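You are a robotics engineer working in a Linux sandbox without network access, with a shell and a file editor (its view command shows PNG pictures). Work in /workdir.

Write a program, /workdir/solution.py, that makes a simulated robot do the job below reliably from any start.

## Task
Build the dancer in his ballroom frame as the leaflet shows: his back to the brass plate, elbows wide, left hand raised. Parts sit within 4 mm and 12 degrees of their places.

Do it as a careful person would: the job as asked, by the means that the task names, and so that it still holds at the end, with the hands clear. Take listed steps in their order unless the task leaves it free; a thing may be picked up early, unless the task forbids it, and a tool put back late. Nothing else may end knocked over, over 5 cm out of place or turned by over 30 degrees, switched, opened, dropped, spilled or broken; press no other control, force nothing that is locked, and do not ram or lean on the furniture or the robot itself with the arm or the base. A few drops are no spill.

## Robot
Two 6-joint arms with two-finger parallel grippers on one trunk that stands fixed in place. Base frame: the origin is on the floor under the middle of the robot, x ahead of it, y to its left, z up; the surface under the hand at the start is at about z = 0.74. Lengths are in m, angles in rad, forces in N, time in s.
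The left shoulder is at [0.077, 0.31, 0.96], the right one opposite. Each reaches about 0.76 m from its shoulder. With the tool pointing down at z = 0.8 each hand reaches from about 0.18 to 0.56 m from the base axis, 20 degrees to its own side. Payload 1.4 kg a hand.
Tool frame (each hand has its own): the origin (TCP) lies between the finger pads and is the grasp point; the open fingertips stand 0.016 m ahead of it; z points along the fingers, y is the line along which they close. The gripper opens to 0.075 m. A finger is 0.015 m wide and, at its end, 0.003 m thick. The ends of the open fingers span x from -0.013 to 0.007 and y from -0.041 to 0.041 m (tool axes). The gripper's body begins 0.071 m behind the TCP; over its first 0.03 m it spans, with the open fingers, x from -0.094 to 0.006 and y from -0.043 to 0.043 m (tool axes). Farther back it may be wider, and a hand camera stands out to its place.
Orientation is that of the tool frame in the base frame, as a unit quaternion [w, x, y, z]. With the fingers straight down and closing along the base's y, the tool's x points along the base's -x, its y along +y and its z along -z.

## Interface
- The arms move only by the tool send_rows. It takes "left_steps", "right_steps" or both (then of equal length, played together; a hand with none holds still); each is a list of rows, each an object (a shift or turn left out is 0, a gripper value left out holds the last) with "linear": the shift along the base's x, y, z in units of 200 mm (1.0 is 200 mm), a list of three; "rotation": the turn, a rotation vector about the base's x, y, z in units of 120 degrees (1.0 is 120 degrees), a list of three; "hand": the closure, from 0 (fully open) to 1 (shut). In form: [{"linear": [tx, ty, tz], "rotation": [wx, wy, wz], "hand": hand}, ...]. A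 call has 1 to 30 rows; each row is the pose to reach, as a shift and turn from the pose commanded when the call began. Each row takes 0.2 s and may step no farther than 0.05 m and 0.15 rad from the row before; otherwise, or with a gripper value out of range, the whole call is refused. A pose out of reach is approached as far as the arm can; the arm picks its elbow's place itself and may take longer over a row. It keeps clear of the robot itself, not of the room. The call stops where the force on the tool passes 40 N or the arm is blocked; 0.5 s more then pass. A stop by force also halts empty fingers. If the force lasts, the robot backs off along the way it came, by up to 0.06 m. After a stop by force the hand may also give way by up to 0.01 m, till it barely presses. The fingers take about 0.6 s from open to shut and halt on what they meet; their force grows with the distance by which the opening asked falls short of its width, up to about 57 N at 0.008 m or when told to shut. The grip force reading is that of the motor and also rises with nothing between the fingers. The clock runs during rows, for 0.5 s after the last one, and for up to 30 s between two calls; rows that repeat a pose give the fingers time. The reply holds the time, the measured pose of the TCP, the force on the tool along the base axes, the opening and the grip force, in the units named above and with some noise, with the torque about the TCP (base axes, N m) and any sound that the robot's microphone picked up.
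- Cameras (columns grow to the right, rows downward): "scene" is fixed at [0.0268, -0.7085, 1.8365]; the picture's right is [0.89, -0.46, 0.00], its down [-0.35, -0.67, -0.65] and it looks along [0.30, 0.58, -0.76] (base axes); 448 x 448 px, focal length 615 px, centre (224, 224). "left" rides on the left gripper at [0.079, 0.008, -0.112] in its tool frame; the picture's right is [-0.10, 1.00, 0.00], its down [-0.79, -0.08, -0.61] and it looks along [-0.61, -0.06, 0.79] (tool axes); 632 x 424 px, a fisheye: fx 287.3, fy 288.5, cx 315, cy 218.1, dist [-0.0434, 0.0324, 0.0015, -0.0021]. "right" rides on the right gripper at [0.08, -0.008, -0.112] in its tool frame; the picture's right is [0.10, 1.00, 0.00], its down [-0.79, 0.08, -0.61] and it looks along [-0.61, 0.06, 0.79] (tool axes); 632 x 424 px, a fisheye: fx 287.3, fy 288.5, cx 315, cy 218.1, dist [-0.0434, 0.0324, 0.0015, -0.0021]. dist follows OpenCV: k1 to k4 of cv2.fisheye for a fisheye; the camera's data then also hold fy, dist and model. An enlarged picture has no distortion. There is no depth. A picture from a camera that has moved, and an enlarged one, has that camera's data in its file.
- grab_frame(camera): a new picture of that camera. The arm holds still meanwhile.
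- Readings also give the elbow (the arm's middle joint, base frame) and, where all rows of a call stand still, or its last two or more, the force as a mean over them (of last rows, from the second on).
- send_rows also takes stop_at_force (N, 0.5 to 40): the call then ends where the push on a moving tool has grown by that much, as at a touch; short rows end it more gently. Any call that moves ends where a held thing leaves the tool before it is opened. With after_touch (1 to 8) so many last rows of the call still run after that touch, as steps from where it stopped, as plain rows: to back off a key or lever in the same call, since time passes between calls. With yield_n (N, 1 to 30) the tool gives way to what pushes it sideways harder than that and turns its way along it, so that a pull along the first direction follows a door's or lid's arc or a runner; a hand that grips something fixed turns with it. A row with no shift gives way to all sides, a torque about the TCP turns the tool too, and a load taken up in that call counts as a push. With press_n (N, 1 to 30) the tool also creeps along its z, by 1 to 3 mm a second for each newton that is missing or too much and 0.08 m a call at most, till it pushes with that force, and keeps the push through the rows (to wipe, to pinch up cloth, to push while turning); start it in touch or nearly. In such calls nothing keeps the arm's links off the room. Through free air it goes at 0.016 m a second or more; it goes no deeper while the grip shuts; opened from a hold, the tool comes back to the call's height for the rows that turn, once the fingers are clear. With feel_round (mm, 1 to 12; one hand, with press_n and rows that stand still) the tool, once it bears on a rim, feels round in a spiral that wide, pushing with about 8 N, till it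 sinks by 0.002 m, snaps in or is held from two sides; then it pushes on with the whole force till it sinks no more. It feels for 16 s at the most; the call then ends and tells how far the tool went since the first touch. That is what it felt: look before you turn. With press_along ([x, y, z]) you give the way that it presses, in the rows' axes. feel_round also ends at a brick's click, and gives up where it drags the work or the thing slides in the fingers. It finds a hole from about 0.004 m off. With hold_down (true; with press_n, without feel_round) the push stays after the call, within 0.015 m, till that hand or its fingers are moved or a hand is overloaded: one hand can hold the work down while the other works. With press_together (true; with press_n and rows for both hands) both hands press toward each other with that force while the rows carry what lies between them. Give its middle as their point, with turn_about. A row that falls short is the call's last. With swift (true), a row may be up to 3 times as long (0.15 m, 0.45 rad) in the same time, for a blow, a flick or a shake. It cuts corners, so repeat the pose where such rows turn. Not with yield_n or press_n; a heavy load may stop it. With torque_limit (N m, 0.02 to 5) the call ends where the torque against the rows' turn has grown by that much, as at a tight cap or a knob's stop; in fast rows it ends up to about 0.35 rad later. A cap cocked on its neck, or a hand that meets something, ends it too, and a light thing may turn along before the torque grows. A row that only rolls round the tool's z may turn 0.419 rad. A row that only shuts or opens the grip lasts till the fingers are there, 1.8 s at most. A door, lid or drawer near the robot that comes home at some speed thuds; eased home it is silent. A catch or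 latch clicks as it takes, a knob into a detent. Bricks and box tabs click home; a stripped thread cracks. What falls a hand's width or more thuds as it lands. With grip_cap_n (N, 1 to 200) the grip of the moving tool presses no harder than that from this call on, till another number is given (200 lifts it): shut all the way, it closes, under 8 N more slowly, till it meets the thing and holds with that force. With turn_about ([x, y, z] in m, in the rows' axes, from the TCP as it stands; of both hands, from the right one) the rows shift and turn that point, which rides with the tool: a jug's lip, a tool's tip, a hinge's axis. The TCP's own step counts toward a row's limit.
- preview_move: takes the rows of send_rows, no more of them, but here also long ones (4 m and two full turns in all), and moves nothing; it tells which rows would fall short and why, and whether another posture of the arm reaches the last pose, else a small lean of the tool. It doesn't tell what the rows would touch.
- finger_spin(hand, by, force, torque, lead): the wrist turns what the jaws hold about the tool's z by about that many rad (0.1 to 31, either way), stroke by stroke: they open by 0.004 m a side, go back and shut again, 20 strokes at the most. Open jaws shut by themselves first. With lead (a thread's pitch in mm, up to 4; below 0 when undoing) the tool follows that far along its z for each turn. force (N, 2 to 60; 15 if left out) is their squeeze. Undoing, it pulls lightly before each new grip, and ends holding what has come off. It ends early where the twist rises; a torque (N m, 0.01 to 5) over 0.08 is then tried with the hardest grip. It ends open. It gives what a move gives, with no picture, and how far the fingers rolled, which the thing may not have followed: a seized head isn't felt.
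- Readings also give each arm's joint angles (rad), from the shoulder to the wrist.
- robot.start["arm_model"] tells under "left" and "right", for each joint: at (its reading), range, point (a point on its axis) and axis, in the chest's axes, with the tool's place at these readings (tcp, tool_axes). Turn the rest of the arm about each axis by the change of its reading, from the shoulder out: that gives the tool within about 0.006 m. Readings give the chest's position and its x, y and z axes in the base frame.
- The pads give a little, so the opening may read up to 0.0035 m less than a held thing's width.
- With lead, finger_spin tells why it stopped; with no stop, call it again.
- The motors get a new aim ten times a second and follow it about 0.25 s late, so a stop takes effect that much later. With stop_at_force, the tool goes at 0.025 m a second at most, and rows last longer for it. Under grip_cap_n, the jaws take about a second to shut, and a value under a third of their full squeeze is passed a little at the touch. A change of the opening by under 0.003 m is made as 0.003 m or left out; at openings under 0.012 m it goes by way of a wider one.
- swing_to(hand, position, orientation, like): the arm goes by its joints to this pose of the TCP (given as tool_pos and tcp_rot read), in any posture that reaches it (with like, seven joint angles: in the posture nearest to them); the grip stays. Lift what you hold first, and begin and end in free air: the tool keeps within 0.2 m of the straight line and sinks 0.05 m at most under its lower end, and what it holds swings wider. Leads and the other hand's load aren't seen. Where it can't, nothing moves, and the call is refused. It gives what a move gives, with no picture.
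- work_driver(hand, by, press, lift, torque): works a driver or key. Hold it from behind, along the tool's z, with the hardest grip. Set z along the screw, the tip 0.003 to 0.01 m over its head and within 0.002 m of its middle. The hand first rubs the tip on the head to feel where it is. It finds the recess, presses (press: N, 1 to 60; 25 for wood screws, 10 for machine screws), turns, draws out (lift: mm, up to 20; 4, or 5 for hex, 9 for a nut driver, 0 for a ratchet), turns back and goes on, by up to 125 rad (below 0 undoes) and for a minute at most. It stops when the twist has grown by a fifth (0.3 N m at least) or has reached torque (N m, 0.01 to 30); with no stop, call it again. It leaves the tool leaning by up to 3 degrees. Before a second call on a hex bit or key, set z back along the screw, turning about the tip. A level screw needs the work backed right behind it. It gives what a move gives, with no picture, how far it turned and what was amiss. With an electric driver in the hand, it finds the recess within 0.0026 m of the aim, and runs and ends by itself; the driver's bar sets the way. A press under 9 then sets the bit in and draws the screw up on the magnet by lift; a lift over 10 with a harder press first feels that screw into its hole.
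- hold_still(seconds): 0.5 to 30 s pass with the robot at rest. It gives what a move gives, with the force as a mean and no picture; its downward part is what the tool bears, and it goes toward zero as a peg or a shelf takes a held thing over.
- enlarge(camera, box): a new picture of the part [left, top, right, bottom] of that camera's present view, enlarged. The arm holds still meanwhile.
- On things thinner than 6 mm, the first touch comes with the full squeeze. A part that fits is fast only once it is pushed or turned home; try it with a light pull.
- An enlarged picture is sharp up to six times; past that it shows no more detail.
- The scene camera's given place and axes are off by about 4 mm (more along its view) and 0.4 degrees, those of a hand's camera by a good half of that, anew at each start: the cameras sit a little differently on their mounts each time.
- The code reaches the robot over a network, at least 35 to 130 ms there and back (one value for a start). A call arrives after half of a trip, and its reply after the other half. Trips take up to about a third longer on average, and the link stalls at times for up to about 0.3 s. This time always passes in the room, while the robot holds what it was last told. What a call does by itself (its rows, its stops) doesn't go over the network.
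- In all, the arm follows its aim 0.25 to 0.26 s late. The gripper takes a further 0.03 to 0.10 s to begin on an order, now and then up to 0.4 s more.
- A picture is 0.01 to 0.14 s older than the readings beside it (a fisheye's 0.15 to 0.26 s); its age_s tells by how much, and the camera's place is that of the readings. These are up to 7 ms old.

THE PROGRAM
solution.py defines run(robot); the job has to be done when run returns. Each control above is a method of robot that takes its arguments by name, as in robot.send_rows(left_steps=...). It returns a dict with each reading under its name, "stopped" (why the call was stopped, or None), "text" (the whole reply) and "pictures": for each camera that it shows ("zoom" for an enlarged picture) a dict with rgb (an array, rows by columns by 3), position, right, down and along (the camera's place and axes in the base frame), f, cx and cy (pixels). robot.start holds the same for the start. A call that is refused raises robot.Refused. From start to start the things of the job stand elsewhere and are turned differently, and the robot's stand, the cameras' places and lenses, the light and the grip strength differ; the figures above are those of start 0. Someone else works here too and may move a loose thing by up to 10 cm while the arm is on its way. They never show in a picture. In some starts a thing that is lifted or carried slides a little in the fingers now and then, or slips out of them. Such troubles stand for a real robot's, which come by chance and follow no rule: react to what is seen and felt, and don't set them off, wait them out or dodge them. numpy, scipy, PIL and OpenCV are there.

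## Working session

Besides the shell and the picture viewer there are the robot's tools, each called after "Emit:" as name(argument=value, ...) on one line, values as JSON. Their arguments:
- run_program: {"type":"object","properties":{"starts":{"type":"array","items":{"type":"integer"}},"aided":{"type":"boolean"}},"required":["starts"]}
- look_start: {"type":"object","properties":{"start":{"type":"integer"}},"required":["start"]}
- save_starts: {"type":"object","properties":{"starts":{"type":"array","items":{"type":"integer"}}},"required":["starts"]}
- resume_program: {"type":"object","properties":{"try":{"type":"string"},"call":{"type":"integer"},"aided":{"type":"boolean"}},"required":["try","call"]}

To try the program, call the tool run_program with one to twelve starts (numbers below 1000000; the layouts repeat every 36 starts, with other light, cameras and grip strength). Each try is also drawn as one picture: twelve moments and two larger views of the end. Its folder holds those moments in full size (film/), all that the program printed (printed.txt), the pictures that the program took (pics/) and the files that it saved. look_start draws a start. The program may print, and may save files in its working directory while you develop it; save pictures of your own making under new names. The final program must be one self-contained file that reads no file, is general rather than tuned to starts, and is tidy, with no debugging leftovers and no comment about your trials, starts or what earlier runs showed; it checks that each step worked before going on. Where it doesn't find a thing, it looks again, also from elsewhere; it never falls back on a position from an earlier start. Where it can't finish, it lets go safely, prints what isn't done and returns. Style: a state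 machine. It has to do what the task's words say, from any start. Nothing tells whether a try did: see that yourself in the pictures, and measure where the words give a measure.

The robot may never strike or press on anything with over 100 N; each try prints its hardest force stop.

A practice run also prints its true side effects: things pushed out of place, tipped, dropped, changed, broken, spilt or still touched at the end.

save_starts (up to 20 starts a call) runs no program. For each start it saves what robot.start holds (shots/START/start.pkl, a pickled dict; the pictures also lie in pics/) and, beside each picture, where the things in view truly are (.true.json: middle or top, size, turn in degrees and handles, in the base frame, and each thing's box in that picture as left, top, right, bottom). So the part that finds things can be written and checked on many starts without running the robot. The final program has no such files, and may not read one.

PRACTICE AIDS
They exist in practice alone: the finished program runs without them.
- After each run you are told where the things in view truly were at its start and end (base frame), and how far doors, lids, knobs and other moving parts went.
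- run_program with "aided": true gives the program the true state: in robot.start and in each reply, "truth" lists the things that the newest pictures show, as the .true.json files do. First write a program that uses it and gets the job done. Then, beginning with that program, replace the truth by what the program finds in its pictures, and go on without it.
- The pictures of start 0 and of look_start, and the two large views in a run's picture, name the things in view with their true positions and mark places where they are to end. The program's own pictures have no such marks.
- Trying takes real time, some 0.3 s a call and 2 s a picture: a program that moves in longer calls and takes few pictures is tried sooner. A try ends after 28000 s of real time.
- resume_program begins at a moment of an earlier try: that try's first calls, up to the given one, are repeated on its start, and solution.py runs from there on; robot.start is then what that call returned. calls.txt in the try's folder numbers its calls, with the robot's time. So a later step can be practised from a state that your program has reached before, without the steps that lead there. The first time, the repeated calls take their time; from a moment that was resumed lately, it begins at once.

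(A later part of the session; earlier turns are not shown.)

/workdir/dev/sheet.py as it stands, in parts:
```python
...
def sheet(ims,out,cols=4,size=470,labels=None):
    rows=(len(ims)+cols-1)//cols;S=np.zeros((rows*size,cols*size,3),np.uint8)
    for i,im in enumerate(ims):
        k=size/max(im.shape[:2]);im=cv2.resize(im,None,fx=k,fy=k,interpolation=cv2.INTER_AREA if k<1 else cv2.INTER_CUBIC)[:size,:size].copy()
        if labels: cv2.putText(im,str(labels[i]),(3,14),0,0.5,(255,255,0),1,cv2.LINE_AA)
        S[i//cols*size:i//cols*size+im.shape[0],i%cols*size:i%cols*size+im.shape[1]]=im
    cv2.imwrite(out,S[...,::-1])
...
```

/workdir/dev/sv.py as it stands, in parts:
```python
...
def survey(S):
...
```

```bash
cd /workdir/dev; cat d_parts.py e_belief.py f_space.py
```

```text
from c_vision import *


# ---------------------------------------------------------------- the kit (mm)
# A part's origin is the lower mouth of its hole, and z runs up the hole.

def disc(x, low):
    return lathe(WOOD, [(low, 8.55), (low + 2.2, 9.7), (low + 6.7, 9.7), (low + 8.9, 8.55)], (x, 0), count=20)


def bore(height, angle=0, half=3.05):
    return hole((0, 0), height, 1, angle, half), hole((0, 0), 0, -1, angle, half)


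def scapula(side):
    outline = rounded([(-21, 4.85), (-17.4, -27.3), (6.7, -2.3), (6.75, 4.85)], 3) * [side, 1]
    return Shape(Piece([ring(outline, y, axis=1) for y in (-26.3, -22.5)], RED),
                 block(RED, (-9.7, 9.7), (-22.5, 9.55), (0, 7.8)), *bore(7.8, 15 * side))


def bow_tie(side):
    outline = np.array([(0.5, 58.3), (7.8, 55.1), (7.8, 63.5), (0.5, 60.3)]) * [side, 1]
    return Piece([ring(outline, y, axis=1) for y in (13.3, 15.8)], BLACK)


SHAPES = {
    'shoe': Shape(
        loft(BLACK, [(0, 10.2, 25.6, 0, 12.85), (5, 10.5, 25.6, 0, 12.85), (9, 10.25, 25.1, 0, 12.7),
                     (14, 9, 14.1, 0, 2.15)], 2.6, count=28), *bore(14)),
    'shin': Shape(lathe(GREY, [(0, 7.9), (17, 9.05), (32, 10.3), (45, 10.4), (58, 9.05)], count=20), *bore(58)),
    'thigh': Shape(lathe(GREY, [(0, 9.65), (18, 11.9), (32, 12.75), (46, 13.45), (59, 12.6)], count=20), *bore(59)),
    'pelvis': Shape(
        loft(GREY, [(0, 28.3, 14.7), (6, 31, 18), (14, 31.2, 18.55), (22, 29.1, 18.1), (30, 24.55, 16.1)], 2.64, count=28),
        peg((0, 0), 30, 74, half=4), hole((-16.65, 0), 0, -1), hole((16.65, 0), 0, -1)),
    'waist ring': Shape(
        loft(WHITE, [(0, 23.9, 15.9), (1.5, 24.5, 16.55), (9.5, 24.5, 16.55), (11, 23.9, 15.9)], 2.35, count=28),
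        *bore(11, half=4.05)),
    'chest': Shape(
        loft(WHITE, [(0, 24.35, 16.3), (12, 30.65, 18.85), (26, 36.9, 20.5), (36, 40, 20), (42, 40.7, 18.05)], 2.7, count=28),
        loft(WHITE, [(42, 19.1, 17.6), (55, 19.1, 15.9), (63, 17.7, 13.35), (67.8, 11.4, 9.8)], 2.7),
        bow_tie(-1), bow_tie(1), block(BLACK, (-1, 1), (-21, -19), (17, 38)), peg((0, 0), 67.8, 93.8),
        peg((-30.7, 0), 42, 65.9, -15), peg((30.7, 0), 42, 65.9, 15), hole((0, 0), 0, -1, half=4.05)),
    'left scapula': scapula(-1),
    'right scapula': scapula(1),
    'upper arm': Shape(
        lathe(WHITE, [(0, 8.05), (4, 10.65), (9, 10.95), (14, 10.65), (18, 8.05)], count=20),
        loft(WHITE, [(6.3, 9, 8.9, 0, 9), (18, 10.75, 9, 0, 9), (27.8, 10.2, 9, 0, 9)], 2.75, axis=0, count=20),
        loft(WOOD, [(27.8, 9.5, 9, 0, 9), (44.85, 8, 8.9, 0, 9)], 2.75, axis=0, count=20),
        block(WOOD, (44.85, 48.5), (-5.9, 5.9), (1, 8.4)), disc(55.5, 0), peg((55.5, 0), 8.9, 17.3), *bore(18)),
    'raised forearm': Shape(
        loft(WOOD, [(0, 8.5, 8.5), (4, 9.6, 9.6), (16, 9.5, 9.5, 2.2, 0), (33, 8.7, 8.7, 6.4, 0),
                    (50, 7.05, 7.05, 11.4, 0)], count=20), peg((11.4, 0), 50, 58.9), hole((0, 0), 0, -1)),
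    'level forearm': Shape(
        disc(0, 0), block(WOOD, (7, 10.7), (-5.85, 5.85), (0.5, 8.4)),
        loft(WOOD, [(10.7, 7.8, 8.85), (20, 8.6, 8.85), (30, 8.15, 8.85), (36.9, 6.7, 8.85)], 2.9, axis=0, count=20),
        block(WOOD, (36.9, 40.4), (-5.85, 5.85), (-8.4, -0.5)), disc(47.45, -8.9), peg((47.45, 0), 0, 8.4), *bore(8.9)),
    'raised hand': Shape(
        loft(WOOD, [(0, 7.05, 7.05), (8, 7.1, 8.9), (17, 5.6, 10), (28, 4, 9.45), (37, 2.6, 5.35)], count=20),
        stick(WOOD, (0, -5.6, 11.3), (0, -14.4, 21), (3.2, 2.55)), hole((0, 0), 0, -1)),
    'level hand': Shape(
        disc(0, 0), block(WOOD, (7, 11.7), (-5.9, 5.9), (0.5, 8)),
        loft(WOOD, [(10.7, 5.2, 7.5, 0, 1.6), (19, 4.95, 9.9, 0, 1.6), (27, 4.4, 9.7, 0, 1.6), (34, 3.6, 8.7, 0, 1.6),
                    (39.9, 2.65, 5.2, 0, 1.6)], axis=0, count=16),
        stick(WOOD, (15.5, 0, 7), (25, 0, 13.6), (3.4, 2.7)), *bore(8.9)),
    'neck ring': Shape(lathe(WOOD, [(0, 8.5), (11.1, 7.6)], count=20), *bore(11.1)),
    'head': Shape(
        loft(WOOD, [(0, 7, 8, 0, 0.8), (6, 11.25, 13.2, 0, 0.8), (14, 14.2, 16.5), (22, 15.15, 17.5, 0, -0.6),
                    (27, 15.35, 17.65, 0, -0.6)], count=20),
        loft(BLACK, [(27, 15.4, 17.7), (32, 14.7, 16.85), (38.4, 11.05, 13.35), (41.4, 6.7, 8.25), (42.4, 2.5, 3)],
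             at=(0, -0.6), count=20),
        loft(BLACK, [(12.3, 10.6, 10.5), (20, 15, 13), (27, 15.5, 12.9)], at=(0, -5.3), count=20),
        stick(WOOD, (0, 17.4, 13), (0, 15, 21), (2.4, 1.5), 8), hole((0, 0), 0, -1)),
}

PLINTH = Shape(
    Piece([ring(square(80 - inset, 62.5 - inset), z)
           for z, inset in ((0, 1.8), (0.6, 0.5), (1.8, 0), (14.2, 0), (15.5, 0.5), (16, 1.8))], BROWN),
    *[peg((x, -7.5), 16, 164, tip=(1.25, 2.8)) for x in (-16.65, 16.65)],
    Mark(ring(square(50.5, 8.75), 16.8, (0, -49.25)), EZ, PRINT, BRASS))



# ---------------------------------------------------------------- the table (mm, from the point between its two mats)

def stands(side):
    """The wooden stands on a mat, on which the kit is packed."""
    pegs = [(29.6, 299.9, 8), (109.8, 344.9, 8), (109.8, 287.9, 8), (34.9, 205.3, 45.9)]
    pieces = [block(WOOD, (14.4, 43.3), sorted((196.5 * side, 213.75 * side)), (8, 45.9))]
    if side > 0:
        pegs.append((-42.2, 314.9, 8))
    else:
        pegs.append((-125.2, 334.8, 21.3))
        pieces += [lathe(WOOD, [(8, 7.9), (21.3, 7.9)], (-125.2, -334.8), count=16),
                   block(WOOD, (-109.3, -97.3), (-340.8, -328.8), (8, 13.7))]
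    return Shape(*pieces, *[peg((x, y * side), z, z + 7, half=2.65, colour=WOOD, tip=(1.3, 2)) for x, y, z in pegs])


TABLE_HEIGHT, MAT_HEIGHT = 0.74, 8 * MM
TABLE_LOW, TABLE_HIGH = np.array([-0.195, -0.61]), np.array([0.604, 0.61])
MAT_HALF, MAT_OFFSET = np.array([0.1445, 0.1046]), 0.26
MATS = [Shape(block(GREEN, (-144.5, 144.5), (y - 104.6, y + 104.6), (7.9, 8))) for y in (260, -260)]
STANDS = [stands(1), stands(-1)]
BASKET = Shape(block(BLUE, (183, 481), (396, 603), (0, 88)), block(WHITE, (220, 450), (420, 580), (88, 135)))
LEAFLET = Shape(Piece([ring([(0, 1), (2, 1), (155, 263), (153, 263)], y, axis=1) for y in (-211.7, 211.7)], PAPER),
                block(PAPER, (2, 190), (-211.7, 211.7), (0, 2), seen=False))


# ---------------------------------------------------------------- the robot (mm; the hand in tool axes)

def finger(side, tip):
    """One finger, measured from its pad."""
    sections = [(tip, -5.4, 6.4, -0.3, 2.4), (-12.6, -28, 6.6, 0.5, 6.8), (-38, -51.4, 6.4, 2.3, 17.6),
                (-51, -66, 6.5, 3, 22.8), (-63, -92, 7, 4.2, 23.2)]
    return Shape(*hollowed([[(back, side * inner, z), (front, side * inner, z), (front, side * outer, z),
                             (back, side * outer, z)] for z, back, front, inner, outer in sections], BLACK))


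FINGERS = {side: finger(side, 13.4) for side in (1, -1)}
SOLID_FINGERS = {side: finger(side, 16) for side in (1, -1)}
PALM = Shape(block(BLACK, (-94, 6), (-44, 44), (-90, -63)), lathe(BLACK, [(-195, 30), (-90, 30)], (-44, 0), count=12),
             block(BLACK, (-94, -66), (-17, 17), (-114, -90)),
             block(BLACK, (-20, 76), (-11, 11), (-132, -116)), block(BLACK, (72, 104), (-21, 21), (-138, -104)))
RAILS = Shape(block(BLACK, (-94, 7), (-62, 62), (-92, -62)))
HAND_ROOM = Shape(block(BLACK, (-60, 10), (-55, 55), (-63, 20)))
WIDEST = 0.075
BEAM = Shape(block(BLACK, (-80, 163), (-434, 434), (794, 860)), block(BLACK, (-75, -10), (-30, 30), (860, 1400)))
# Balls that cover an arm: link, centre in the link's axes, radius.
BALLS = [(0, (0, 0, -60), 50), (1, (0, 0, 0), 55), (1, (0, 0, 65), 45), (1, (0, 0, 130), 45), (1, (0, 0, 195), 48),
         (2, (0, 0, 0), 55), (2, (20, 0, 50), 50), (2, (80, 0, 60), 45), (2, (135, 0, 60), 42), (2, (190, 0, 60), 42),
         (3, (0, 0, 0), 45), (3, (74, 0, 65), 45), (3, (35, 0, 40), 40)]
from d_parts import *


# ---------------------------------------------------------------- what the robot believes

class Estimate(Node):
    """A pose whose uncertainty the belief keeps, in the room or on a carrier (table, plinth or hand)."""
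    carrier = None

    @property
    def chain(self):
        return (self.carrier.chain if self.carrier else []) + [self]

    @property
    def pose(self):
        return chained(self.chain)

    def sensitivity(self):
        return np.eye(6)

    def correct(self, change):
        self.T = self.T @ untwist(change)


class Hand(Estimate):
    """Where a tool truly is. It differs from the reading by an offset and a sag in each joint,
    by a fixed twist, and by a small twist that holds only near the present posture."""
    SPREAD = np.array([.012, .02, .02, .045, .045, .045] + [.06] * 5 + [.004] * 6 + [.001] * 3 + [.004] * 3)
    LOCAL = slice(17, 23)

    def __init__(self, side):
        super().__init__(np.eye(4))
        self.side, self.errors, self.q = side, np.zeros(23), np.zeros(6)

    def loads(self, q):
        """The lever (m) with which the weight of the arm bends each joint."""
        frames = links(self.side, q)
        weight_at = (frames[6] @ [-0.04, 0, -0.12, 1])[..., :3]
        return np.stack([np.sum(cross(EZ, weight_at - frames[j][..., :3, 3]) * frames[j][..., :3, JOINT_AXES[j]], -1)
                         for j in range(6)], -1)

    def bend(self, q):
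        return self.errors[:6] + np.append(0, self.errors[6:11]) * self.loads(q)

    def tip(self):
        return untwist(self.errors[11:17] + self.errors[self.LOCAL])

    def true(self, q):
        return forward(self.side, q + self.bend(q)) @ self.tip()

    def joints(self, T, rough=False):
        """The joint readings at which the tool truly has these poses."""
        q = solve_joints(self.side, T @ inverse(self.tip()))
        if rough:
            return q - self.bend(self.q)
        return q - self.bend(q - self.bend(q - self.bend(q)))

    def sensitivity(self):
        by_joint = np.kron(np.eye(2), self.T[:3, :3].T) @ jacobian(self.side, self.q + self.bend(self.q), self.T[:3, 3])
        return np.hstack([by_joint, (by_joint * self.loads(self.q))[:, 1:], np.eye(6), np.eye(6)])

    def correct(self, change):
        self.errors += change
        self.T = self.true(self.q)


class Thing(Estimate):
    """A rigid thing."""

    def __init__(self, kind, shape, T, carrier=None):
        super().__init__(T)
        self.kind, self.shape, self.carrier = kind, shape, carrier

    @property
    def middle(self):
        return apply(self.pose, self.shape.middle)

    def put(self, T, carrier):
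        """Sets the thing's pose in the room, and lets it ride on a carrier from now on."""
        self.T, self.carrier = inverse(carrier.pose) @ T, carrier

    def scatter(self, shift, lift, tilt, yaw):
        """The covariance, in own axes, of a play that is given in the room's axes about the thing's middle."""
        back = self.pose[:3, :3].T
        carry = np.block([[back, cross(np.eye(3), self.shape.middle) @ back], [np.zeros((3, 3)), back]])
        return carry * np.square([shift, shift, lift, tilt, tilt, yaw]) @ carry.T


class Belief:
    """A Kalman filter over both hands, both camera mounts and all things."""

    def __init__(self):
        self.slots, self.P = {}, np.zeros((0, 0))

    def restart(self, estimate, covariance):
        """Makes an estimate independent of all others."""
        if estimate not in self.slots:
            self.slots[estimate] = slice(len(self.P), len(self.P) + len(covariance))
            self.P = block_diag(self.P, covariance)
        s = self.slots[estimate]
        self.P[s] = self.P[:, s] = 0
        self.P[s, s] = covariance

    def loosen(self, estimate, covariance):
        s = self.slots[estimate]
        self.P[s, s] += covariance

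    def forget(self, estimate):
        s = self.slots.pop(estimate)
        size = s.stop - s.start
        self.P = np.delete(np.delete(self.P, s, 0), s, 1)
        self.slots = {e: t if t.start < s.start else slice(t.start - size, t.stop - size) for e, t in self.slots.items()}

    def moved(self, hand, q):
        """Takes a new joint reading; the farther the arm went, the less of its local error stays."""
        keep = np.exp(-np.abs(q - hand.q).max() / 1.2)
        s = np.arange(len(self.P))[self.slots[hand]][Hand.LOCAL]
        self.P[s] *= keep
        self.P[:, s] *= keep
        self.P[s, s] += (1 - keep ** 2) * Hand.SPREAD[Hand.LOCAL] ** 2
        hand.errors[Hand.LOCAL] *= keep
        hand.q = q
        hand.T = hand.true(q)

    def relate(self, views):
        """The estimates that the views depend on, and how their poses follow the filter's state."""
        chains = [chain for picture, things, _ in views for chain in [picture.chain] + [c for _, c in things]]
        nodes = list(dict.fromkeys(node for chain in chains for node in chain if node in self.slots))
        A = np.zeros((6 * len(nodes), len(self.P)))
        for k, node in enumerate(nodes):
            A[6 * k:6 * k + 6, self.slots[node]] = node.sensitivity()
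            node.expect(None)
        return nodes, A

    def propose(self, views, reach, count=160, nudges=()):
        """Fits the views. The fit has to be accepted or rejected before anything else is done."""
        nodes, A = self.relate(views)
        weight = np.linalg.inv(A @ self.P @ A.T + np.eye(len(A)) * 1e-10)
        for node, T in nudges:
            node.T = T
        fit = Fit(views, ladder(reach), count, (nodes, weight))
        fit.tied, fit.A = nodes, A
        return fit

    def reject(self, fit):
        for node in fit.tied:
            node.T = node.prior

    def accept(self, fit):
        n = len(fit.A)
        gain = self.P @ fit.A.T @ fit.weight[:n, :n]
        change = gain @ fit.offsets()[:n]
        self.P -= gain @ (np.linalg.inv(fit.weight[:n, :n]) - np.linalg.inv(fit.H)[:n, :n]) @ gain.T
        self.P = (self.P + self.P.T) / 2
        self.reject(fit)
        for estimate, s in self.slots.items():
            estimate.correct(change[s])
from e_belief import *


# ---------------------------------------------------------------- free space

FAR = 25 * MM
BALL_LINKS = np.array([ball[0] for ball in BALLS])
BALL_CENTRES = np.array([[*np.multiply(ball[1], MM), 1] for ball in BALLS])
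BALL_RADII = np.array([ball[2] for ball in BALLS]) * MM


def ball_centres(side, q):
    frames = np.stack(links(side, q), -3)
    return np.einsum('...kij,kj->...ki', frames[..., BALL_LINKS, :3, :], BALL_CENTRES)


def jaw(side, opening):
    """The pose of a finger in its tool's axes."""
    return pose(position=np.multiply.outer(side * np.asarray(opening) / 2, EY))


class Space:
    """The table top and a set of obstacles (shape and pose), and how far a hand keeps from them."""

    def __init__(self, obstacles, table=None, balls=None):
        self.table, self.balls = table, balls
        self.bundles = np.concatenate([apply(T, shape.cloud()) for shape, T in obstacles]).astype(np.float32)
        self.centres = (self.bundles.min(1) + self.bundles.max(1)) / 2
        self.radii = np.linalg.norm(self.bundles - self.centres[:, None], axis=-1).max(1)
        self.tree = None

    def ground(self, points, border=2 * MM):
        """The height of the table or mat under points."""
        local = (points[..., :2] - self.table[:2, 3]) @ self.table[:2, :2]
        on_mat = (np.abs(local[..., 0]) < MAT_HALF[0] + border) & (np.abs(np.abs(local[..., 1]) - MAT_OFFSET) < MAT_HALF[1] + border)
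        return TABLE_HEIGHT + MAT_HEIGHT * on_mat

    def above(self, shape, poses):
        """How high a shape keeps above the table and the mats."""
        points = apply(poses, shape.hull)
        return (points[..., 2] - self.ground(points)).min(-1)

    def apart(self, shape, poses, limit=FAR):
        """The distance between a shape, in each of its poses, and the obstacles."""
        out = np.full(len(poses), limit)
        for first in range(0, len(poses), 100):
            back = inverse(poses[first:first + 100]).astype(np.float32)
            outside = (np.abs(apply(back, self.centres) - shape.middle) - shape.half).max(-1)
            which, bundle = np.nonzero(outside < self.radii + limit)
            if len(which):
                local = self.bundles[bundle] @ back[which, :3, :3].transpose(0, 2, 1) + back[which, None, :3, 3]
                np.minimum.at(out, first + which, shape.distance(local).min(1))
        return out

    def clear(self, shape, poses, limit=FAR):
        apart = self.apart(shape, poses, limit)
        return apart if self.table is None else np.minimum(apart, self.above(shape, poses))

    def hand_clear(self, tools, opening, limit=FAR):
        """The clearance of a hand; its body has to keep farther off than its fingers."""
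        fingers = [self.clear(SOLID_FINGERS[side], tools @ jaw(side, opening), limit) for side in (1, -1)]
        return np.min(fingers + [self.clear(PALM, tools, limit + 4 * MM) - 4 * MM], 0)

    def arm_clear(self, side, tools):
        """The clearance of the arm's links from the room, and of links and hand from the other arm's links."""
        self.tree = self.tree or cKDTree(self.bundles.reshape(-1, 3)[::2])
        balls = ball_centres(side, solve_joints(side, tools))
        centres, radii = balls[:, 3:], BALL_RADII[3:]
        apart = np.minimum(self.tree.query(centres, distance_upper_bound=0.1)[0], centres[..., 2] - TABLE_HEIGHT - MAT_HEIGHT)
        out = (apart - radii).min(1) - 8 * MM
        if self.balls is not None:
            links_apart = np.linalg.norm(centres[:, :, None] - self.balls, axis=-1) - radii[:, None] - BALL_RADII
            local = apply(inverse(tools), self.balls)
            hand_apart = np.minimum(PALM.depth(local), HAND_ROOM.depth(local)) - BALL_RADII
            out = np.minimum(out, np.minimum(links_apart.min((1, 2)), hand_apart.min(1)) - 15 * MM)
        own = apply(inverse(tools), balls[:, :5])
        return np.minimum(out, (np.minimum(PALM.depth(own), HAND_ROOM.depth(own)) - BALL_RADII[:5]).min(1))
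```

```bash
cd /workdir/dev; cat g_arm.py h_room.py
```

```text
from f_space import *


# ---------------------------------------------------------------- one arm

class Setback(Exception):
    """A step didn't work. The job then looks again and plans anew."""


def tool_reading(reply, side):
    w, x, y, z = reply[side + '_tcp_rot']
    return pose(Rotation.from_quat([x, y, z, w]).as_matrix(), reply[side + '_tool_pos'])


class Arm:
    """Moves one arm, and keeps its readings, its camera and what it holds."""
    STICKING = np.array([3, 8, 7, 5, 5, 4]) * 1e-3    # how far a joint's command must lead before the joint moves
    NOTICE = np.array([0.5, 0.7, 0.7, 1.0, 1.2, 2.5]) * 1e-3    # smaller errors of a joint are left alone

    def __init__(self, robot, side, belief):
        self.robot, self.side, self.belief = robot, side, belief
        self.hand, self.mount = Hand(side), Estimate(np.eye(4))
        belief.restart(self.hand, np.diag(Hand.SPREAD ** 2))
        belief.restart(self.mount, np.diag(np.repeat([2 * MM, 0.003], 3) ** 2))
        self.jaws = {s: Node(np.eye(4)) for s in (1, -1)}
        self.held, self.shaken = None, False
        self.note(robot.start)
        self.aim = self.read
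        self.grey = np.array([4.8, 0.04, -0.04], np.float32)    # the table's colour in this camera
        self.lens = Picture(robot.start['pictures'][side])
        self.camera = inverse(self.read) @ self.lens.read

    @property
    def tool(self):
        return self.hand.T

    @property
    def fingers(self):
        return [(FINGERS[s], [self.hand, node]) for s, node in self.jaws.items()]

    @property
    def lead(self):
        """How far the commanded joints are ahead of the read ones."""
        return solve_joints(self.side, self.aim) - self.hand.q

    def note(self, reply):
        self.opening, self.force = reply[self.side + '_opening'], np.array(reply[self.side + '_ft_force'])
        for s, node in self.jaws.items():
            node.T = jaw(s, self.opening)
        self.note_pose(tool_reading(reply, self.side))

    def note_pose(self, read):
        self.read = read
        self.belief.moved(self.hand, solve_joints(self.side, read))

    def send(self, aims, opening=None, **options):
        """Plays commanded poses, one a row."""
        for part in np.array_split(aims, (len(aims) + 29) // 30):
            turns = turn_vector(part[:, :3, :3] @ self.aim[:3, :3].T) / (120 * DEG)
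            shifts = (part[:, :3, 3] - self.aim[:3, 3]) / 0.2
            grip = {} if opening is None else {'hand': float(np.clip(1 - opening / WIDEST, 0, 1))}
            rows = [dict(linear=shift.tolist(), rotation=rotation.tolist(), **grip) for shift, rotation in zip(shifts, turns)]
            try:
                reply = self.robot.send_rows(**{self.side + '_steps': rows}, **options)
            except self.robot.Refused as refusal:
                raise Setback(f'the {self.side} arm refused a move: {refusal}')
            self.note(reply)
            self.aim, self.shaken = part[-1], True
            if reply['stopped'] or gap(self.aim, self.read)[0] > 0.03:
                self.aim = self.read
                raise Setback(f'the {self.side} arm stopped short: {reply["stopped"]}')

    def rows_to(self, start, end, pace):
        """Poses along a straight line of the joints, which begins and ends gently."""
        fine = forward(self.side, np.linspace(start, end, 30))
        shifts, turns = gap(fine[1:], fine[:-1])
        rows = np.append(0, np.cumsum(np.maximum(shifts / 0.045, turns / 0.14) / pace + 1e-9))
        count = int(rows[-1]) + (3 if rows[-1] > 0.8 else 1)
        k = np.arange(count) + 0.5
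        steps = np.minimum(np.minimum(k, count - k) / 2, 1)
        share = np.interp(np.cumsum(steps) / steps.sum() * rows[-1], rows, np.linspace(0, 1, 30))
        return forward(self.side, start + share[:, None] * (end - start))

    def follow(self, route, pace=1.0, opening=None):
        """Goes through joint readings."""
        route = [solve_joints(self.side, self.aim)] + list(route)
        self.send(np.concatenate([self.rows_to(a, b, pace) for a, b in zip(route, route[1:])]), opening)

    def step(self, goal, most=3.0):
        """One short move to a true pose; each joint's command leads by what its friction takes.
        most: the largest lead, in multiples of that, and so the hardest push."""
        q = self.hand.joints(goal)
        way, lead = np.sign(q - self.hand.q), self.lead
        wanted = way * np.clip(way * lead, self.STICKING, most * self.STICKING)
        aim = forward(self.side, q + np.where(np.abs(q - self.hand.q) > self.NOTICE, wanted, lead + self.hand.q - q))
        shift, angle = gap(self.aim, aim)
        count = int(max(shift / 0.008, angle / 0.05)) + 1
        self.send(between(self.aim, aim, np.arange(1, count + 1) / count))

    def miss(self, goal, point=(0, 0, 0)):
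        """How far a point of the tool is from where it would be in the goal, with a share for the tilt."""
        return np.linalg.norm(apply(goal, point) - apply(self.tool, point)) + 0.02 * gap(goal, self.tool)[1]

    def glide(self, goal, stride=0.012, within=1.0 * MM, tries=4, point=(0, 0, 0)):
        """Goes straight to a true pose, correcting on the way; tells whether it got there."""
        start = self.tool
        shift, angle = gap(start, goal)
        count = int(max(shift, angle * 0.1) / stride) + 1
        for stop in between(start, goal, np.arange(1, count) / count) if count > 1 else ():
            self.step(stop)
        for _ in range(tries):
            if self.miss(goal, point) < within:
                break
            self.step(goal)
        return self.miss(goal, point) < within + 2 * MM

    def grip(self, opening, **options):
        self.send(self.aim[None], opening, **options)

    def picture(self, data):
        picture = Picture(data)
        self.note_pose(picture.read @ inverse(self.camera))
        picture.chain = [self.hand, Node(self.camera), self.mount]
        picture.blockers, picture.grey = self.fingers + [(RAILS, [self.hand])], self.grey
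        return picture

    def settle(self):
        """Waits till the camera, whose pictures come late, has been at rest."""
        if self.shaken:
            time.sleep(0.35)
        self.shaken = False

    def frame(self):
        self.settle()
        return self.picture(self.robot.grab_frame(camera=self.side)['pictures'][self.side])

    def zoom(self, point, width):
        """An enlarged picture that spans the width around a point of the room."""
        seen = apply(inverse(self.tool @ self.camera @ self.mount.T), point)
        rim = seen + ring(oval(width / 2, width / 2), 0) @ frame(seen, EX).T
        wanted = rim[:, :2] / rim[:, 2:].clip(0.2 * np.linalg.norm(seen))
        middle = self.lens.pixels(np.append((wanted.min(0) + wanted.max(0)) / 2, 1))
        for half in range(30, 200, 2):
            corners = np.clip(middle + square(half), 0, self.lens.size).astype(int)
            rays = self.lens.rays(corners)
            if np.ptp(rays[:, :2] / rays[:, 2:], axis=0).max() > np.ptp(wanted, axis=0).max() and np.ptp(corners, axis=0).min() > 30:
                break
        self.settle()
        reply = self.robot.enlarge(camera=self.side, box=corners[2].tolist() + corners[0].tolist())
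        return self.picture(reply['pictures']['zoom'])
from g_arm import *


# ---------------------------------------------------------------- the room: looking and getting about

def sphere(count):
    k = np.arange(count) + 0.5
    z, around = 1 - 2 * k / count, k * np.pi * (3 - 5 ** 0.5)
    return np.stack([np.sqrt(1 - z * z) * np.cos(around), np.sqrt(1 - z * z) * np.sin(around), z], 1)


BALL_SHAPES = [Shape(lathe(BLACK, [(-r, r * 0.4), (-r * 0.5, r * 0.9), (r * 0.5, r * 0.9), (r, r * 0.4)], count=8))
               for r in BALL_RADII / MM]
REST = {'left': np.array([0.7, -0.45, 0.2, 1.2, 0, 0]), 'right': np.array([-0.7, -0.45, 0.2, 1.2, 0, 0])}


class Room:
    """Both arms and everything that they know of."""

    def __init__(self, robot):
        self.robot, self.belief, self.random = robot, Belief(), np.random.default_rng(0)
        self.arms = [Arm(robot, side, self.belief) for side in ('left', 'right')]
        self.table = Estimate(pose(position=(0.4, 0.13, TABLE_HEIGHT)))
        self.belief.restart(self.table, np.diag(np.square([0.1, 0.1, 1e-4, 2e-4, 2e-4, 0.02])))
        self.mats = [Thing('mat', shape, np.eye(4), self.table) for shape in MATS]
        self.stands = [Thing('stands', shape, np.eye(4), self.table) for shape in STANDS]
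        self.basket = Thing('basket', BASKET, np.eye(4), self.table)
        self.beam = Thing('beam', BEAM, np.eye(4))
        self.leaflet = self.plinth = None
        self.parts, self.unknown = [], []

    def other(self, arm):
        return self.arms[arm is self.arms[0]]

    @property
    def things(self):
        found = [thing for thing in (self.leaflet, self.plinth) if thing]
        return self.mats + self.stands + [self.basket, self.beam] + found + self.parts

    def add(self, kind, shape, T, play):
        thing = Thing(kind, shape, inverse(self.table.T) @ T, self.table)
        self.belief.restart(thing, thing.scatter(*play))
        return thing

    # ------------------------------------------------------------ looking

    def other_arm(self, arm):
        """The shapes and chains that cover the other arm."""
        other = self.other(arm)
        centres = ball_centres(other.side, solve_joints(other.side, other.tool))
        return other.fingers + [(PALM, [other.hand])] + [(s, [Node(pose(position=c))]) for s, c in zip(BALL_SHAPES, centres)]

    def snap(self, arm, point=None, width=None):
        picture = arm.frame() if point is None else arm.zoom(point, width)
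        picture.blockers += [(shape, chain) for shape, chain in self.other_arm(arm) if picture.may_show(shape, chained(chain))]
        return picture

    def views(self, pictures, things):
        """For each picture, those of the things that it may show, and what else may hide them."""
        views = []
        for picture in pictures:
            near = [thing for thing in dict.fromkeys(self.things + things) if picture.may_show(thing.shape, thing.pose)]
            views.append((picture, [(t.shape, t.chain) for t in near if t in things],
                          [(t.shape, t.chain) for t in near if t not in things and t.kind != 'mat']))
        return views

    def observe(self, pictures, things, reach, count=160):
        """Fits things to pictures and learns from those whose contours are there. Gives each one's support,
        or None where too little of it is in view."""
        verdict = dict.fromkeys(things)
        while things:
            fit = self.belief.propose(self.views(pictures, things), reach, count)
            for thing in things:
                share, points = fit.support(thing)
                verdict[thing] = share if points >= 12 else None
            absent = [thing for thing in things if verdict[thing] is not None and verdict[thing] < 0.33]
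            if not absent:
                self.belief.accept(fit)
                break
            self.belief.reject(fit)
            things = [thing for thing in things if thing not in absent]
        return verdict

    def calibrate(self, arm, reach=6 * MM):
        """Takes a whole picture, and learns from the fixed things in it where the hand truly is."""
        picture = self.snap(arm)
        self.observe([picture], self.mats + self.stands + [self.plinth] * bool(self.plinth), reach)
        return picture

    def fit_fingers(self, arm, picture):
        """Learns from the fingers in a picture how the camera sits on its mount."""
        blockers, picture.blockers = picture.blockers, picture.blockers[2:]
        fit = self.belief.propose([(picture, arm.fingers, [])], 3 * MM)
        self.belief.accept(fit) if fit.support()[0] > 0.4 else self.belief.reject(fit)
        picture.blockers = blockers

    # ------------------------------------------------------------ getting about

    def space(self, arm=None, without=(), extra=()):
        """What an arm has to keep clear of; without an arm, the room alone."""
        hands = [a.hand for a in self.arms if arm is None or a is arm]
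        obstacles = [(t.shape, t.pose) for t in self.things + self.unknown if t not in without and t.carrier not in hands]
        if arm is None:
            return Space(obstacles + list(extra), self.table.T)
        other = self.other(arm)
        obstacles += [(shape, chained(chain)) for shape, chain in other.fingers] + [(PALM, other.tool)]
        return Space(obstacles + list(extra), self.table.T, ball_centres(other.side, solve_joints(other.side, other.tool)))

    def clearance(self, arm, space, tools):
        """How far the arm, as it is now and with what it holds, would keep from everything."""
        out = np.minimum(space.hand_clear(tools, arm.opening), space.arm_clear(arm.side, tools))
        return out if arm.held is None else np.minimum(out, space.clear(arm.held.shape, tools @ arm.held.T))

    def route(self, arm, goal, space):
        """Stops (joint readings) on a free way to a tool pose, or None."""
        ends, rest = np.stack([arm.tool, goal]), REST[arm.side]
        lifts = np.array([0.03, 0.06, 0.1, 0.16])[:, None]
        near = [shifted(np.repeat(T[None], 4, 0), lifts * way) for T in ends
                for way in (EZ, -T[:3, 2], unit(BASE[arm.side] + 0.3 * EZ - T[:3, 3]))]
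        q = arm.hand.joints(np.concatenate([ends] + near))
        mixed = q[0] + self.random.random((40, 1)) * (q[1] - q[0])
        mixed[:, 1:4] += self.random.random((40, 1)) * (rest[1:4] - mixed[:, 1:4])
        q = np.concatenate([q, mixed + self.random.normal(size=(40, 6)) * 0.15, [rest]])
        tools = arm.hand.true(q)
        clear = self.clearance(arm, space, tools)
        keep = (slack(q) > 0.03) & (clear > min(clear[:2].min() + 4 * MM, 18 * MM))
        keep[:2] = True
        q, tools = q[keep], tools[keep]
        shifts, turns = gap(tools[:, None], tools)
        costs = np.maximum(np.maximum(shifts / 0.045, turns / 0.14), np.abs(q[:, None] - q).max(-1) / 0.14) + 3
        checked = set()
        for _ in range(200):
            before = dijkstra(costs, indices=0, return_predecessors=True)[1]
            if before[1] < 0:
                return None
            path = [1]
            while path[0]:
                path.insert(0, before[path[0]])
            for a, b in zip(path, path[1:]):
                if (a, b) not in checked:
                    on_way = arm.hand.true(np.linspace(q[a], q[b], int(costs[a, b] * 4)))
                    shift, angle = gap(on_way[:, None], ends)
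                    needed = np.minimum((clear[:2] - 2 * MM + 0.25 * (shift + 0.05 * angle)).min(1), 16 * MM)
                    if (self.clearance(arm, space, on_way) < needed).any():
                        costs[a, b] = costs[b, a] = 0
                        break
                    checked.add((a, b))
            else:
                return q[path[1:]]
        return None

    def travel(self, arm, goal, make_way=True):
        """Takes an arm to a tool pose; the other arm makes way where it has to."""
        stops = self.route(arm, goal, self.space(arm))
        if stops is None and make_way:
            self.park(self.other(arm))
            stops = self.route(arm, goal, self.space(arm))
        if stops is None:
            raise Setback(f'no free way for the {arm.side} arm')
        arm.follow(stops, 1.0 if arm.held is None else 0.8)

    def park(self, arm):
        if np.abs(arm.hand.q - REST[arm.side]).max() > 0.1:
            self.travel(arm, arm.hand.true(REST[arm.side]), make_way=False)

    def viewpoints(self, arm, points, distance, dislike, space):
        """Tool poses, best first, from which the arm's camera sees the points.
        dislike: the cost of each direction from the points to the camera."""
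        count, target = 6000, points.mean(0)
        ways = sphere(count * 2)[:int(count * 1.15)][self.random.permutation(int(count * 1.15))[:count]]
        far, roll = self.random.uniform(0.9, 1.9, count), self.random.uniform(0, 2 * np.pi, count)
        up, aside = self.random.uniform(12, 30, count) * DEG, self.random.uniform(-20, 20, count) * DEG
        axes = frame(-ways, [0.3, 0.9, 0.1]) @ about(2, roll) @ about(1, aside) @ about(0, -up)
        tools = pose(axes, target + ways * (distance * far)[:, None]) @ inverse(arm.camera)
        q = arm.hand.joints(tools, rough=True)
        cost = dislike(ways) + 1.5 * np.abs(far - 1) + 0.3 * np.abs(q - arm.hand.q).max(1) + np.abs(up - 18 * DEG) + 0.5 * np.abs(aside)
        cost[(slack(q) < 0.06) | (tools[:, 2, 3] < TABLE_HEIGHT + 0.035)] = np.inf
        order = np.argsort(cost)[:min(400, np.isfinite(cost).sum())]
        covers = [(t.shape, t.pose) for t in self.things if t.kind != 'mat' and t.carrier is not arm.hand]
        covers += [(shape, chained(chain)) for shape, chain in self.other_arm(arm)]
        found = []
        for batch in np.array_split(order, 8):
            for k in batch[self.clearance(arm, space, tools[batch]) > 17 * MM] if len(batch) else ():
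                eye = (tools[k] @ arm.camera)[:3, 3]
                own = [(shape, tools[k] @ chain[1].T) for shape, chain in arm.fingers]
                found.append((cost[k] + 4 * hidden(points, eye, covers + own).mean(), k))
                if len(found) >= 25:
                    break
            if len(found) >= 25:
                break
        return [(cost, tools[k]) for cost, k in sorted(found)[:4]]

    def visit(self, arm, points, distance, dislike):
        """Takes an arm's camera to where it sees the points; tells whether there was such a place."""
        space = self.space(arm)
        for _, tool in self.viewpoints(arm, points, distance, dislike, space):
            stops = self.route(arm, tool, space)
            if stops is not None:
                arm.follow(stops)
                return True
        return False
```

```bash
cd /workdir; cat solution.py; cd dev; cat dbg.py sv.py viz.py
```

```text
import os
os.environ['OMP_NUM_THREADS']=os.environ['OPENBLAS_NUM_THREADS']='1'
import sys;sys.path.insert(0,'/workdir/dev')
from h_room import *
import dbg
np.set_printoptions(precision=2,suppress=True,linewidth=170)
def run(robot):
    sys.stdout=open('log.txt','w',1)
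    robot=dbg.Spy(robot);R=Room(robot);pics=[]
    for arm in R.arms:
        p=arm.picture(robot.start['pictures'][arm.side]);R.fit_fingers(arm,p);pics.append(p)
    x,y=grid(np.arange(.28,.54,.008),np.arange(.02,.24,.008));T=pose(position=np.stack([x,y,0*x+.74],1));score=0
    for p,m in zip(pics,MATS):
        P=apply(T,m.skin(.02)[0][::2]);uv=p.project(P);ok=p.contains(uv);ok[ok]=~p.hidden(P[ok])
        score=score+(np.where(ok,looks_like(p.sample(uv,1),GREEN)-.4,0)).sum(1)
    R.table.T=T[score.argmax()]
    print(R.observe(pics,R.mats,.035).values(),R.observe(pics,R.mats,.005).values(),R.table.T[:3,3]*1000)
    R.unknown=[Thing('x',Shape(block(GREY,(-220,300),(-520,520),(100,110))),np.eye(4),R.table),Thing('x',Shape(block(GREY,(-130,90),(-100,100),(110,170))),np.eye(4),R.table),
               Thing('x',LEAFLET,pose(position=(.17,-.26,0)),R.table)]
    store=[(p.freeze(R.table),'start',None) for p in pics];log=[]
    for arm,s in zip(R.arms,(1,-1)):
        R.park(R.other(arm))
        x,y=grid([-.12,.03,.18],[.08*s,.24*s,.4*s]);tiles=apply(R.table.T,np.stack([x,y,0*x+.02],1));seen=[[] for t in tiles]
        rim=np.array([[0,0,0],[.08,.08,0],[.08,-.08,0],[-.08,.08,0],[-.08,-.08,0],[.08,0,0],[-.08,0,0],[0,.08,0],[0,-.08,0]])
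        for it in range(12):
            k=int(np.argmin([len(v) for v in seen]))
            if len(seen[k])>=3: break
            dis=lambda w:3*(.85-w[:,2]).clip(0)+sum(4*(.5-np.arccos((w@v).clip(-1,1))).clip(0) for v in seen[k])
            ok=R.visit(arm,np.maximum(tiles[k]+rim,[.175,-1,0]),.34,dis)
            if not ok: print('novisit',k);seen[k].append(EZ);continue
            before=arm.tool.copy();p=R.calibrate(arm,.015 if it<3 else .008);R.fit_fingers(arm,p)
            eye=p.pose[:3,3];got=[]
            for j,t in enumerate(tiles):
                w=unit(eye-t);uv=p.project(t+rim);vis=p.contains(uv)&~p.hidden(np.maximum(t+rim,[.175,-1,0]),[(BEAM,np.eye(4))])
                if j==k or (len(seen[j])<3 and vis.sum()>=8 and w[2]>.64 and np.linalg.norm(eye-t)<.5 and all(w@v<np.cos(.3) for v in seen[j]) and unit(t-eye)@p.pose[:3,2]>.8):
                    z=R.snap(arm,t,.24);seen[j].append(w);store.append((z.freeze(R.table),arm.side,j));got.append(j)
            print(robot.stamp(),arm.side,k,got,'eye',eye,'corr',twist(inverse(before)@arm.tool)*1000,'local',arm.hand.errors[17:]*1000)
            store.append((p.freeze(R.table),arm.side,None))
        print(arm.hand.errors*1000,twist(arm.mount.T)*1000,R.table.T[:3,3]*1000)
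    dbg.dump((R,store),'survey.pkl')
"""dev harness: call counting, checkpoints"""
import pickle,io,time,os,sys,resource
import numpy as np
import d_parts,h_room
from b_shape import Shape
def registry():
    R={}
    for mod in list(sys.modules.values()):
        if getattr(mod,'__file__',None) and '/workdir/dev/' in mod.__file__ and os.path.basename(mod.__file__)[1]=='_':
            for k,v in vars(mod).items():
                if isinstance(v,Shape): R[k]=v
                elif isinstance(v,(list,dict)) and k.isupper():
                    for kk,vv in (v.items() if isinstance(v,dict) else enumerate(v)):
                        if isinstance(vv,Shape): R[f'{k}/{kk}']=vv
    return R
class Spy:
    def __init__(s,robot,first=0):
        s.robot=robot;s.start=robot.start;s.Refused=robot.Refused;s.n=first;s.last=robot.start;s.t0=time.time();s.log=[]
    def __getattr__(s,name):
        f=getattr(s.robot,name)
        def call(**k):
            r=f(**k);s.n+=1;s.last=r
            if r.get('stopped') or 'short' in r.get('text',''): print('   !!',s.n,name,r.get('stopped'),[l for l in r['text'].split('\n') if 'short' in l])
            return r
        return call
    def stamp(s): return f"[{s.n} t={s.last.get('clock',0):.0f} real={time.time()-s.t0:.0f} cpu={time.process_time():.0f} mem={resource.getrusage(0).ru_maxrss//1024}]"
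def dump(obj,path):
    ids={id(v):k for k,v in registry().items()}
    class P(pickle.Pickler):
        def persistent_id(s,o):
            if isinstance(o,Spy): return 'ROBOT'
            if isinstance(o,Shape): return ids.get(id(o))
    with open(path,'wb') as f: P(f).dump(obj)
def load(path,robot=None):
    R=registry()
    class U(pickle.Unpickler):
        def persistent_load(s,k): return robot if k=='ROBOT' else R[k]
    return U(open(path,'rb')).load()
from viz import *
from h_room import *
import dbg,sys,collections
CEN={0: [0.43, 0.18], 1: [0.33, 0.13], 2: [0.43, 0.18], 3: [0.33, 0.18], 4: [0.48, 0.18], 5: [0.43, 0.18], 6: [0.33, 0.13], 7: [0.43, 0.08], 8: [0.43, 0.18], 9: [0.43, 0.08], 10: [0.38, 0.08], 11: [0.48, 0.18], 12: [0.43, 0.18], 13: [0.48, 0.13], 14: [0.48, 0.13], 15: [0.38, 0.18], 16: [0.48, 0.18], 17: [0.33, 0.18]}
def survey(S):
    R,store=dbg.load(f'/workdir/runs/012_start{S}/survey.pkl');sp=R.space();R.unknown=[]
    x,y=grid(np.arange(-.18,.18,.008),np.arange(-.55,.55,.008));G=apply(R.table.T,np.stack([x,y,0*x],1));G=G[sp.ground(G,.01)<.741];V={'left':[],'right':[]}
    store[0]=(store[0][0],'left',None);store[1]=(store[1][0],'right',None)
    for p,h,j in store:
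        p.grey=np.zeros(3,np.float32)
        if j is None:
            uv=p.project(G);ok=p.contains(uv);ok[ok]=~p.hidden(G[ok],[(BEAM,np.eye(4))]);V[h]+=list(p.sample(uv[ok][None],1)[0])
    for arm in R.arms: arm.grey=np.median(V[arm.side],0)
    for p,h,j in store: p.grey=R.arms[h=='right'].grey
    return R,store
def true_parts(S,R):
    out=[]
    for t in truth(S):
        k={'toy shoe':'shoe','pelvis block':'pelvis','chest block':'chest','figure plinth':'plinth'}.get(t['name'],t['name'])
        c=np.array(t['centre']);c[:2]+=R.table.T[:2,3]-CEN[S];out.append((k,c,t['yaw'],t['tilt']))
    return out
ALL=(0,1,2,3,6,11,12,15,17)
from c_vision import *
from sheet import sheet
import pickle,json
np.set_printoptions(precision=2,suppress=True,linewidth=170)
def draw(pic,things,blockers=(),zoom=1,count=260,crop=None,gain=None,tint=None):
    im=pic.rgb.astype(np.float32);im=(im*(gain or min(3,125/np.median(im.mean(2))))).clip(0,255).astype(np.uint8)
    off=np.zeros(2)
    if crop is not None:
        uv=pic.project(crop);c=(uv.min(0)+uv.max(0))/2;w=(uv.max(0)-uv.min(0)).max()*.62;off=c-w;zoom=640/(2*w)
        im=cv2.warpAffine(im,np.array([[zoom,0,-off[0]*zoom],[0,zoom,-off[1]*zoom]]),(640,640),flags=cv2.INTER_CUBIC)
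    elif zoom!=1:
        im=cv2.warpAffine(im,np.array([[zoom,0,0],[0,zoom,0.]]),(int(im.shape[1]*zoom),int(im.shape[0]*zoom)),flags=cv2.INTER_CUBIC)
    im=np.ascontiguousarray(im)
    placed=[(s,chained(c)) for s,c in list(things)+list(blockers)]
    for k,(s,c) in enumerate(things):
        t=Trace(pic,s,c,placed[:k]+placed[k+1:],0.001,count)
        if t.count:
            for u,w in zip((pic.project(apply(chained(c),t.found['points']))-off)*zoom,t.support()):
                cv2.circle(im,(int(u[0]*16),int(u[1]*16)),20,tint or ((0,255,255) if w>0.4 else (255,0,255)),-1,cv2.LINE_AA,4)
    return im
def truth(S):
    out={}
    for c in ('scene','left','right'):
        for t in json.load(open(f'/workdir/shots/{S}/pics/000_{c}.true.json'))['things']: out[(t['name'],tuple(t['centre']))]=t
    return list(out.values())
def plane_view(pic,T,size,px=900,grid=5):
    """the plane z=0 of pose T, resampled with a mm grid"""
    w,h=(size,size) if np.isscalar(size) else size;k=px/w
    x,y=np.meshgrid((np.arange(px)-px/2)/k,-(np.arange(int(h*k))-int(h*k)/2)/k)
    uv=pic.project(apply(T,np.stack([x,y,0*x],-1)*MM)).astype(np.float32)
    im=cv2.remap(pic.rgb,uv,None,cv2.INTER_CUBIC).astype(np.float32);im=(255*(im/np.percentile(im,99.5)).clip(0,1)**.75).astype(np.uint8)
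    for gx in np.arange(-(w//2//grid)*grid,w/2,grid):
        for gy in np.arange(-(h//2//grid)*grid,h/2,grid):
            big=gx%(2*grid)==0 and gy%(2*grid)==0
            cv2.circle(im,(int(px/2+gx*k),int(h*k/2-gy*k)),3 if gx==0==gy else 2 if big else 1,(255,255,0) if big else (0,255,255),-1)
    return im
```

```bash
cd /workdir/dev; cat sheet.py; cat > t1.py <<'E'
from sv import *
R,store=survey(1)
ims=[p.rgb for p,h,j in store if j is not None and h=='left'][:20]
print(len(store),ims[0].shape,[ (h,j) for p,h,j in store])
sheet(ims,'/workdir/pics/t.png',5,380)
E
python t1.py
```

```text
import pickle,sys,cv2,numpy as np
def sheet(ims,out,cols=4,size=470,labels=None):
    rows=(len(ims)+cols-1)//cols;S=np.zeros((rows*size,cols*size,3),np.uint8)
    for i,im in enumerate(ims):
        k=size/max(im.shape[:2]);im=cv2.resize(im,None,fx=k,fy=k,interpolation=cv2.INTER_AREA if k<1 else cv2.INTER_CUBIC)[:size,:size].copy()
        if labels: cv2.putText(im,str(labels[i]),(3,14),0,0.5,(255,255,0),1,cv2.LINE_AA)
        S[i//cols*size:i//cols*size+im.shape[0],i%cols*size:i%cols*size+im.shape[1]]=im
    cv2.imwrite(out,S[...,::-1])
if __name__=='__main__':
    P=pickle.load(open(sys.argv[1],'rb'))['pics'];I=[i for i,p in enumerate(P) if 'full' not in p['tag']]
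    sheet([P[i]['rgb'] for i in I],sys.argv[2],6,320,[f"{i} {P[i]['tag']}" for i in I])
73 (632, 632, 3) [('left', None), ('right', None), ('left', 0), ('left', 3), ('left', 4), ('left', 6), ('left', None), ('left', 1), ('left', 2), ('left', 5), ('left', None), ('left', 6), ('left', 7), ('left', None), ('left', 8), ('left', None), ('left', 0), ('left', 4), ('left', None), ('left', 1), ('left', 2), ('left', 5), ('left', None), ('left', 3), ('left', None), ('left', 7), ('left', None), ('left', 5), ('left', 8), ('left', None), ('left', 0), ('left', 3), ('left', None), ('left', 1), ('left', 4), ('left', 7), ('left', None), ('left', 2), ('left', None), ('right', 0), ('right', 1), ('right', None), ('right', 2), ('right', 5), ('right', None), ('right', 3), ('right', 4), ('right', None), ('right', 6), ('right', None), ('right', 7), ('right', None), ('right', 8), ('right', None), ('right', 0), ('right', None), ('right', 1), ('right', 3), ('right', 4), ('right', None), ('right', 1), ('right', 2), ('right', 5), ('right', None), ('right', 3), ('right', 6), ('right', None), ('right', 4), ('right', 5), ('right', 7), ('right', None), ('right', 8), ('right', None)]
```

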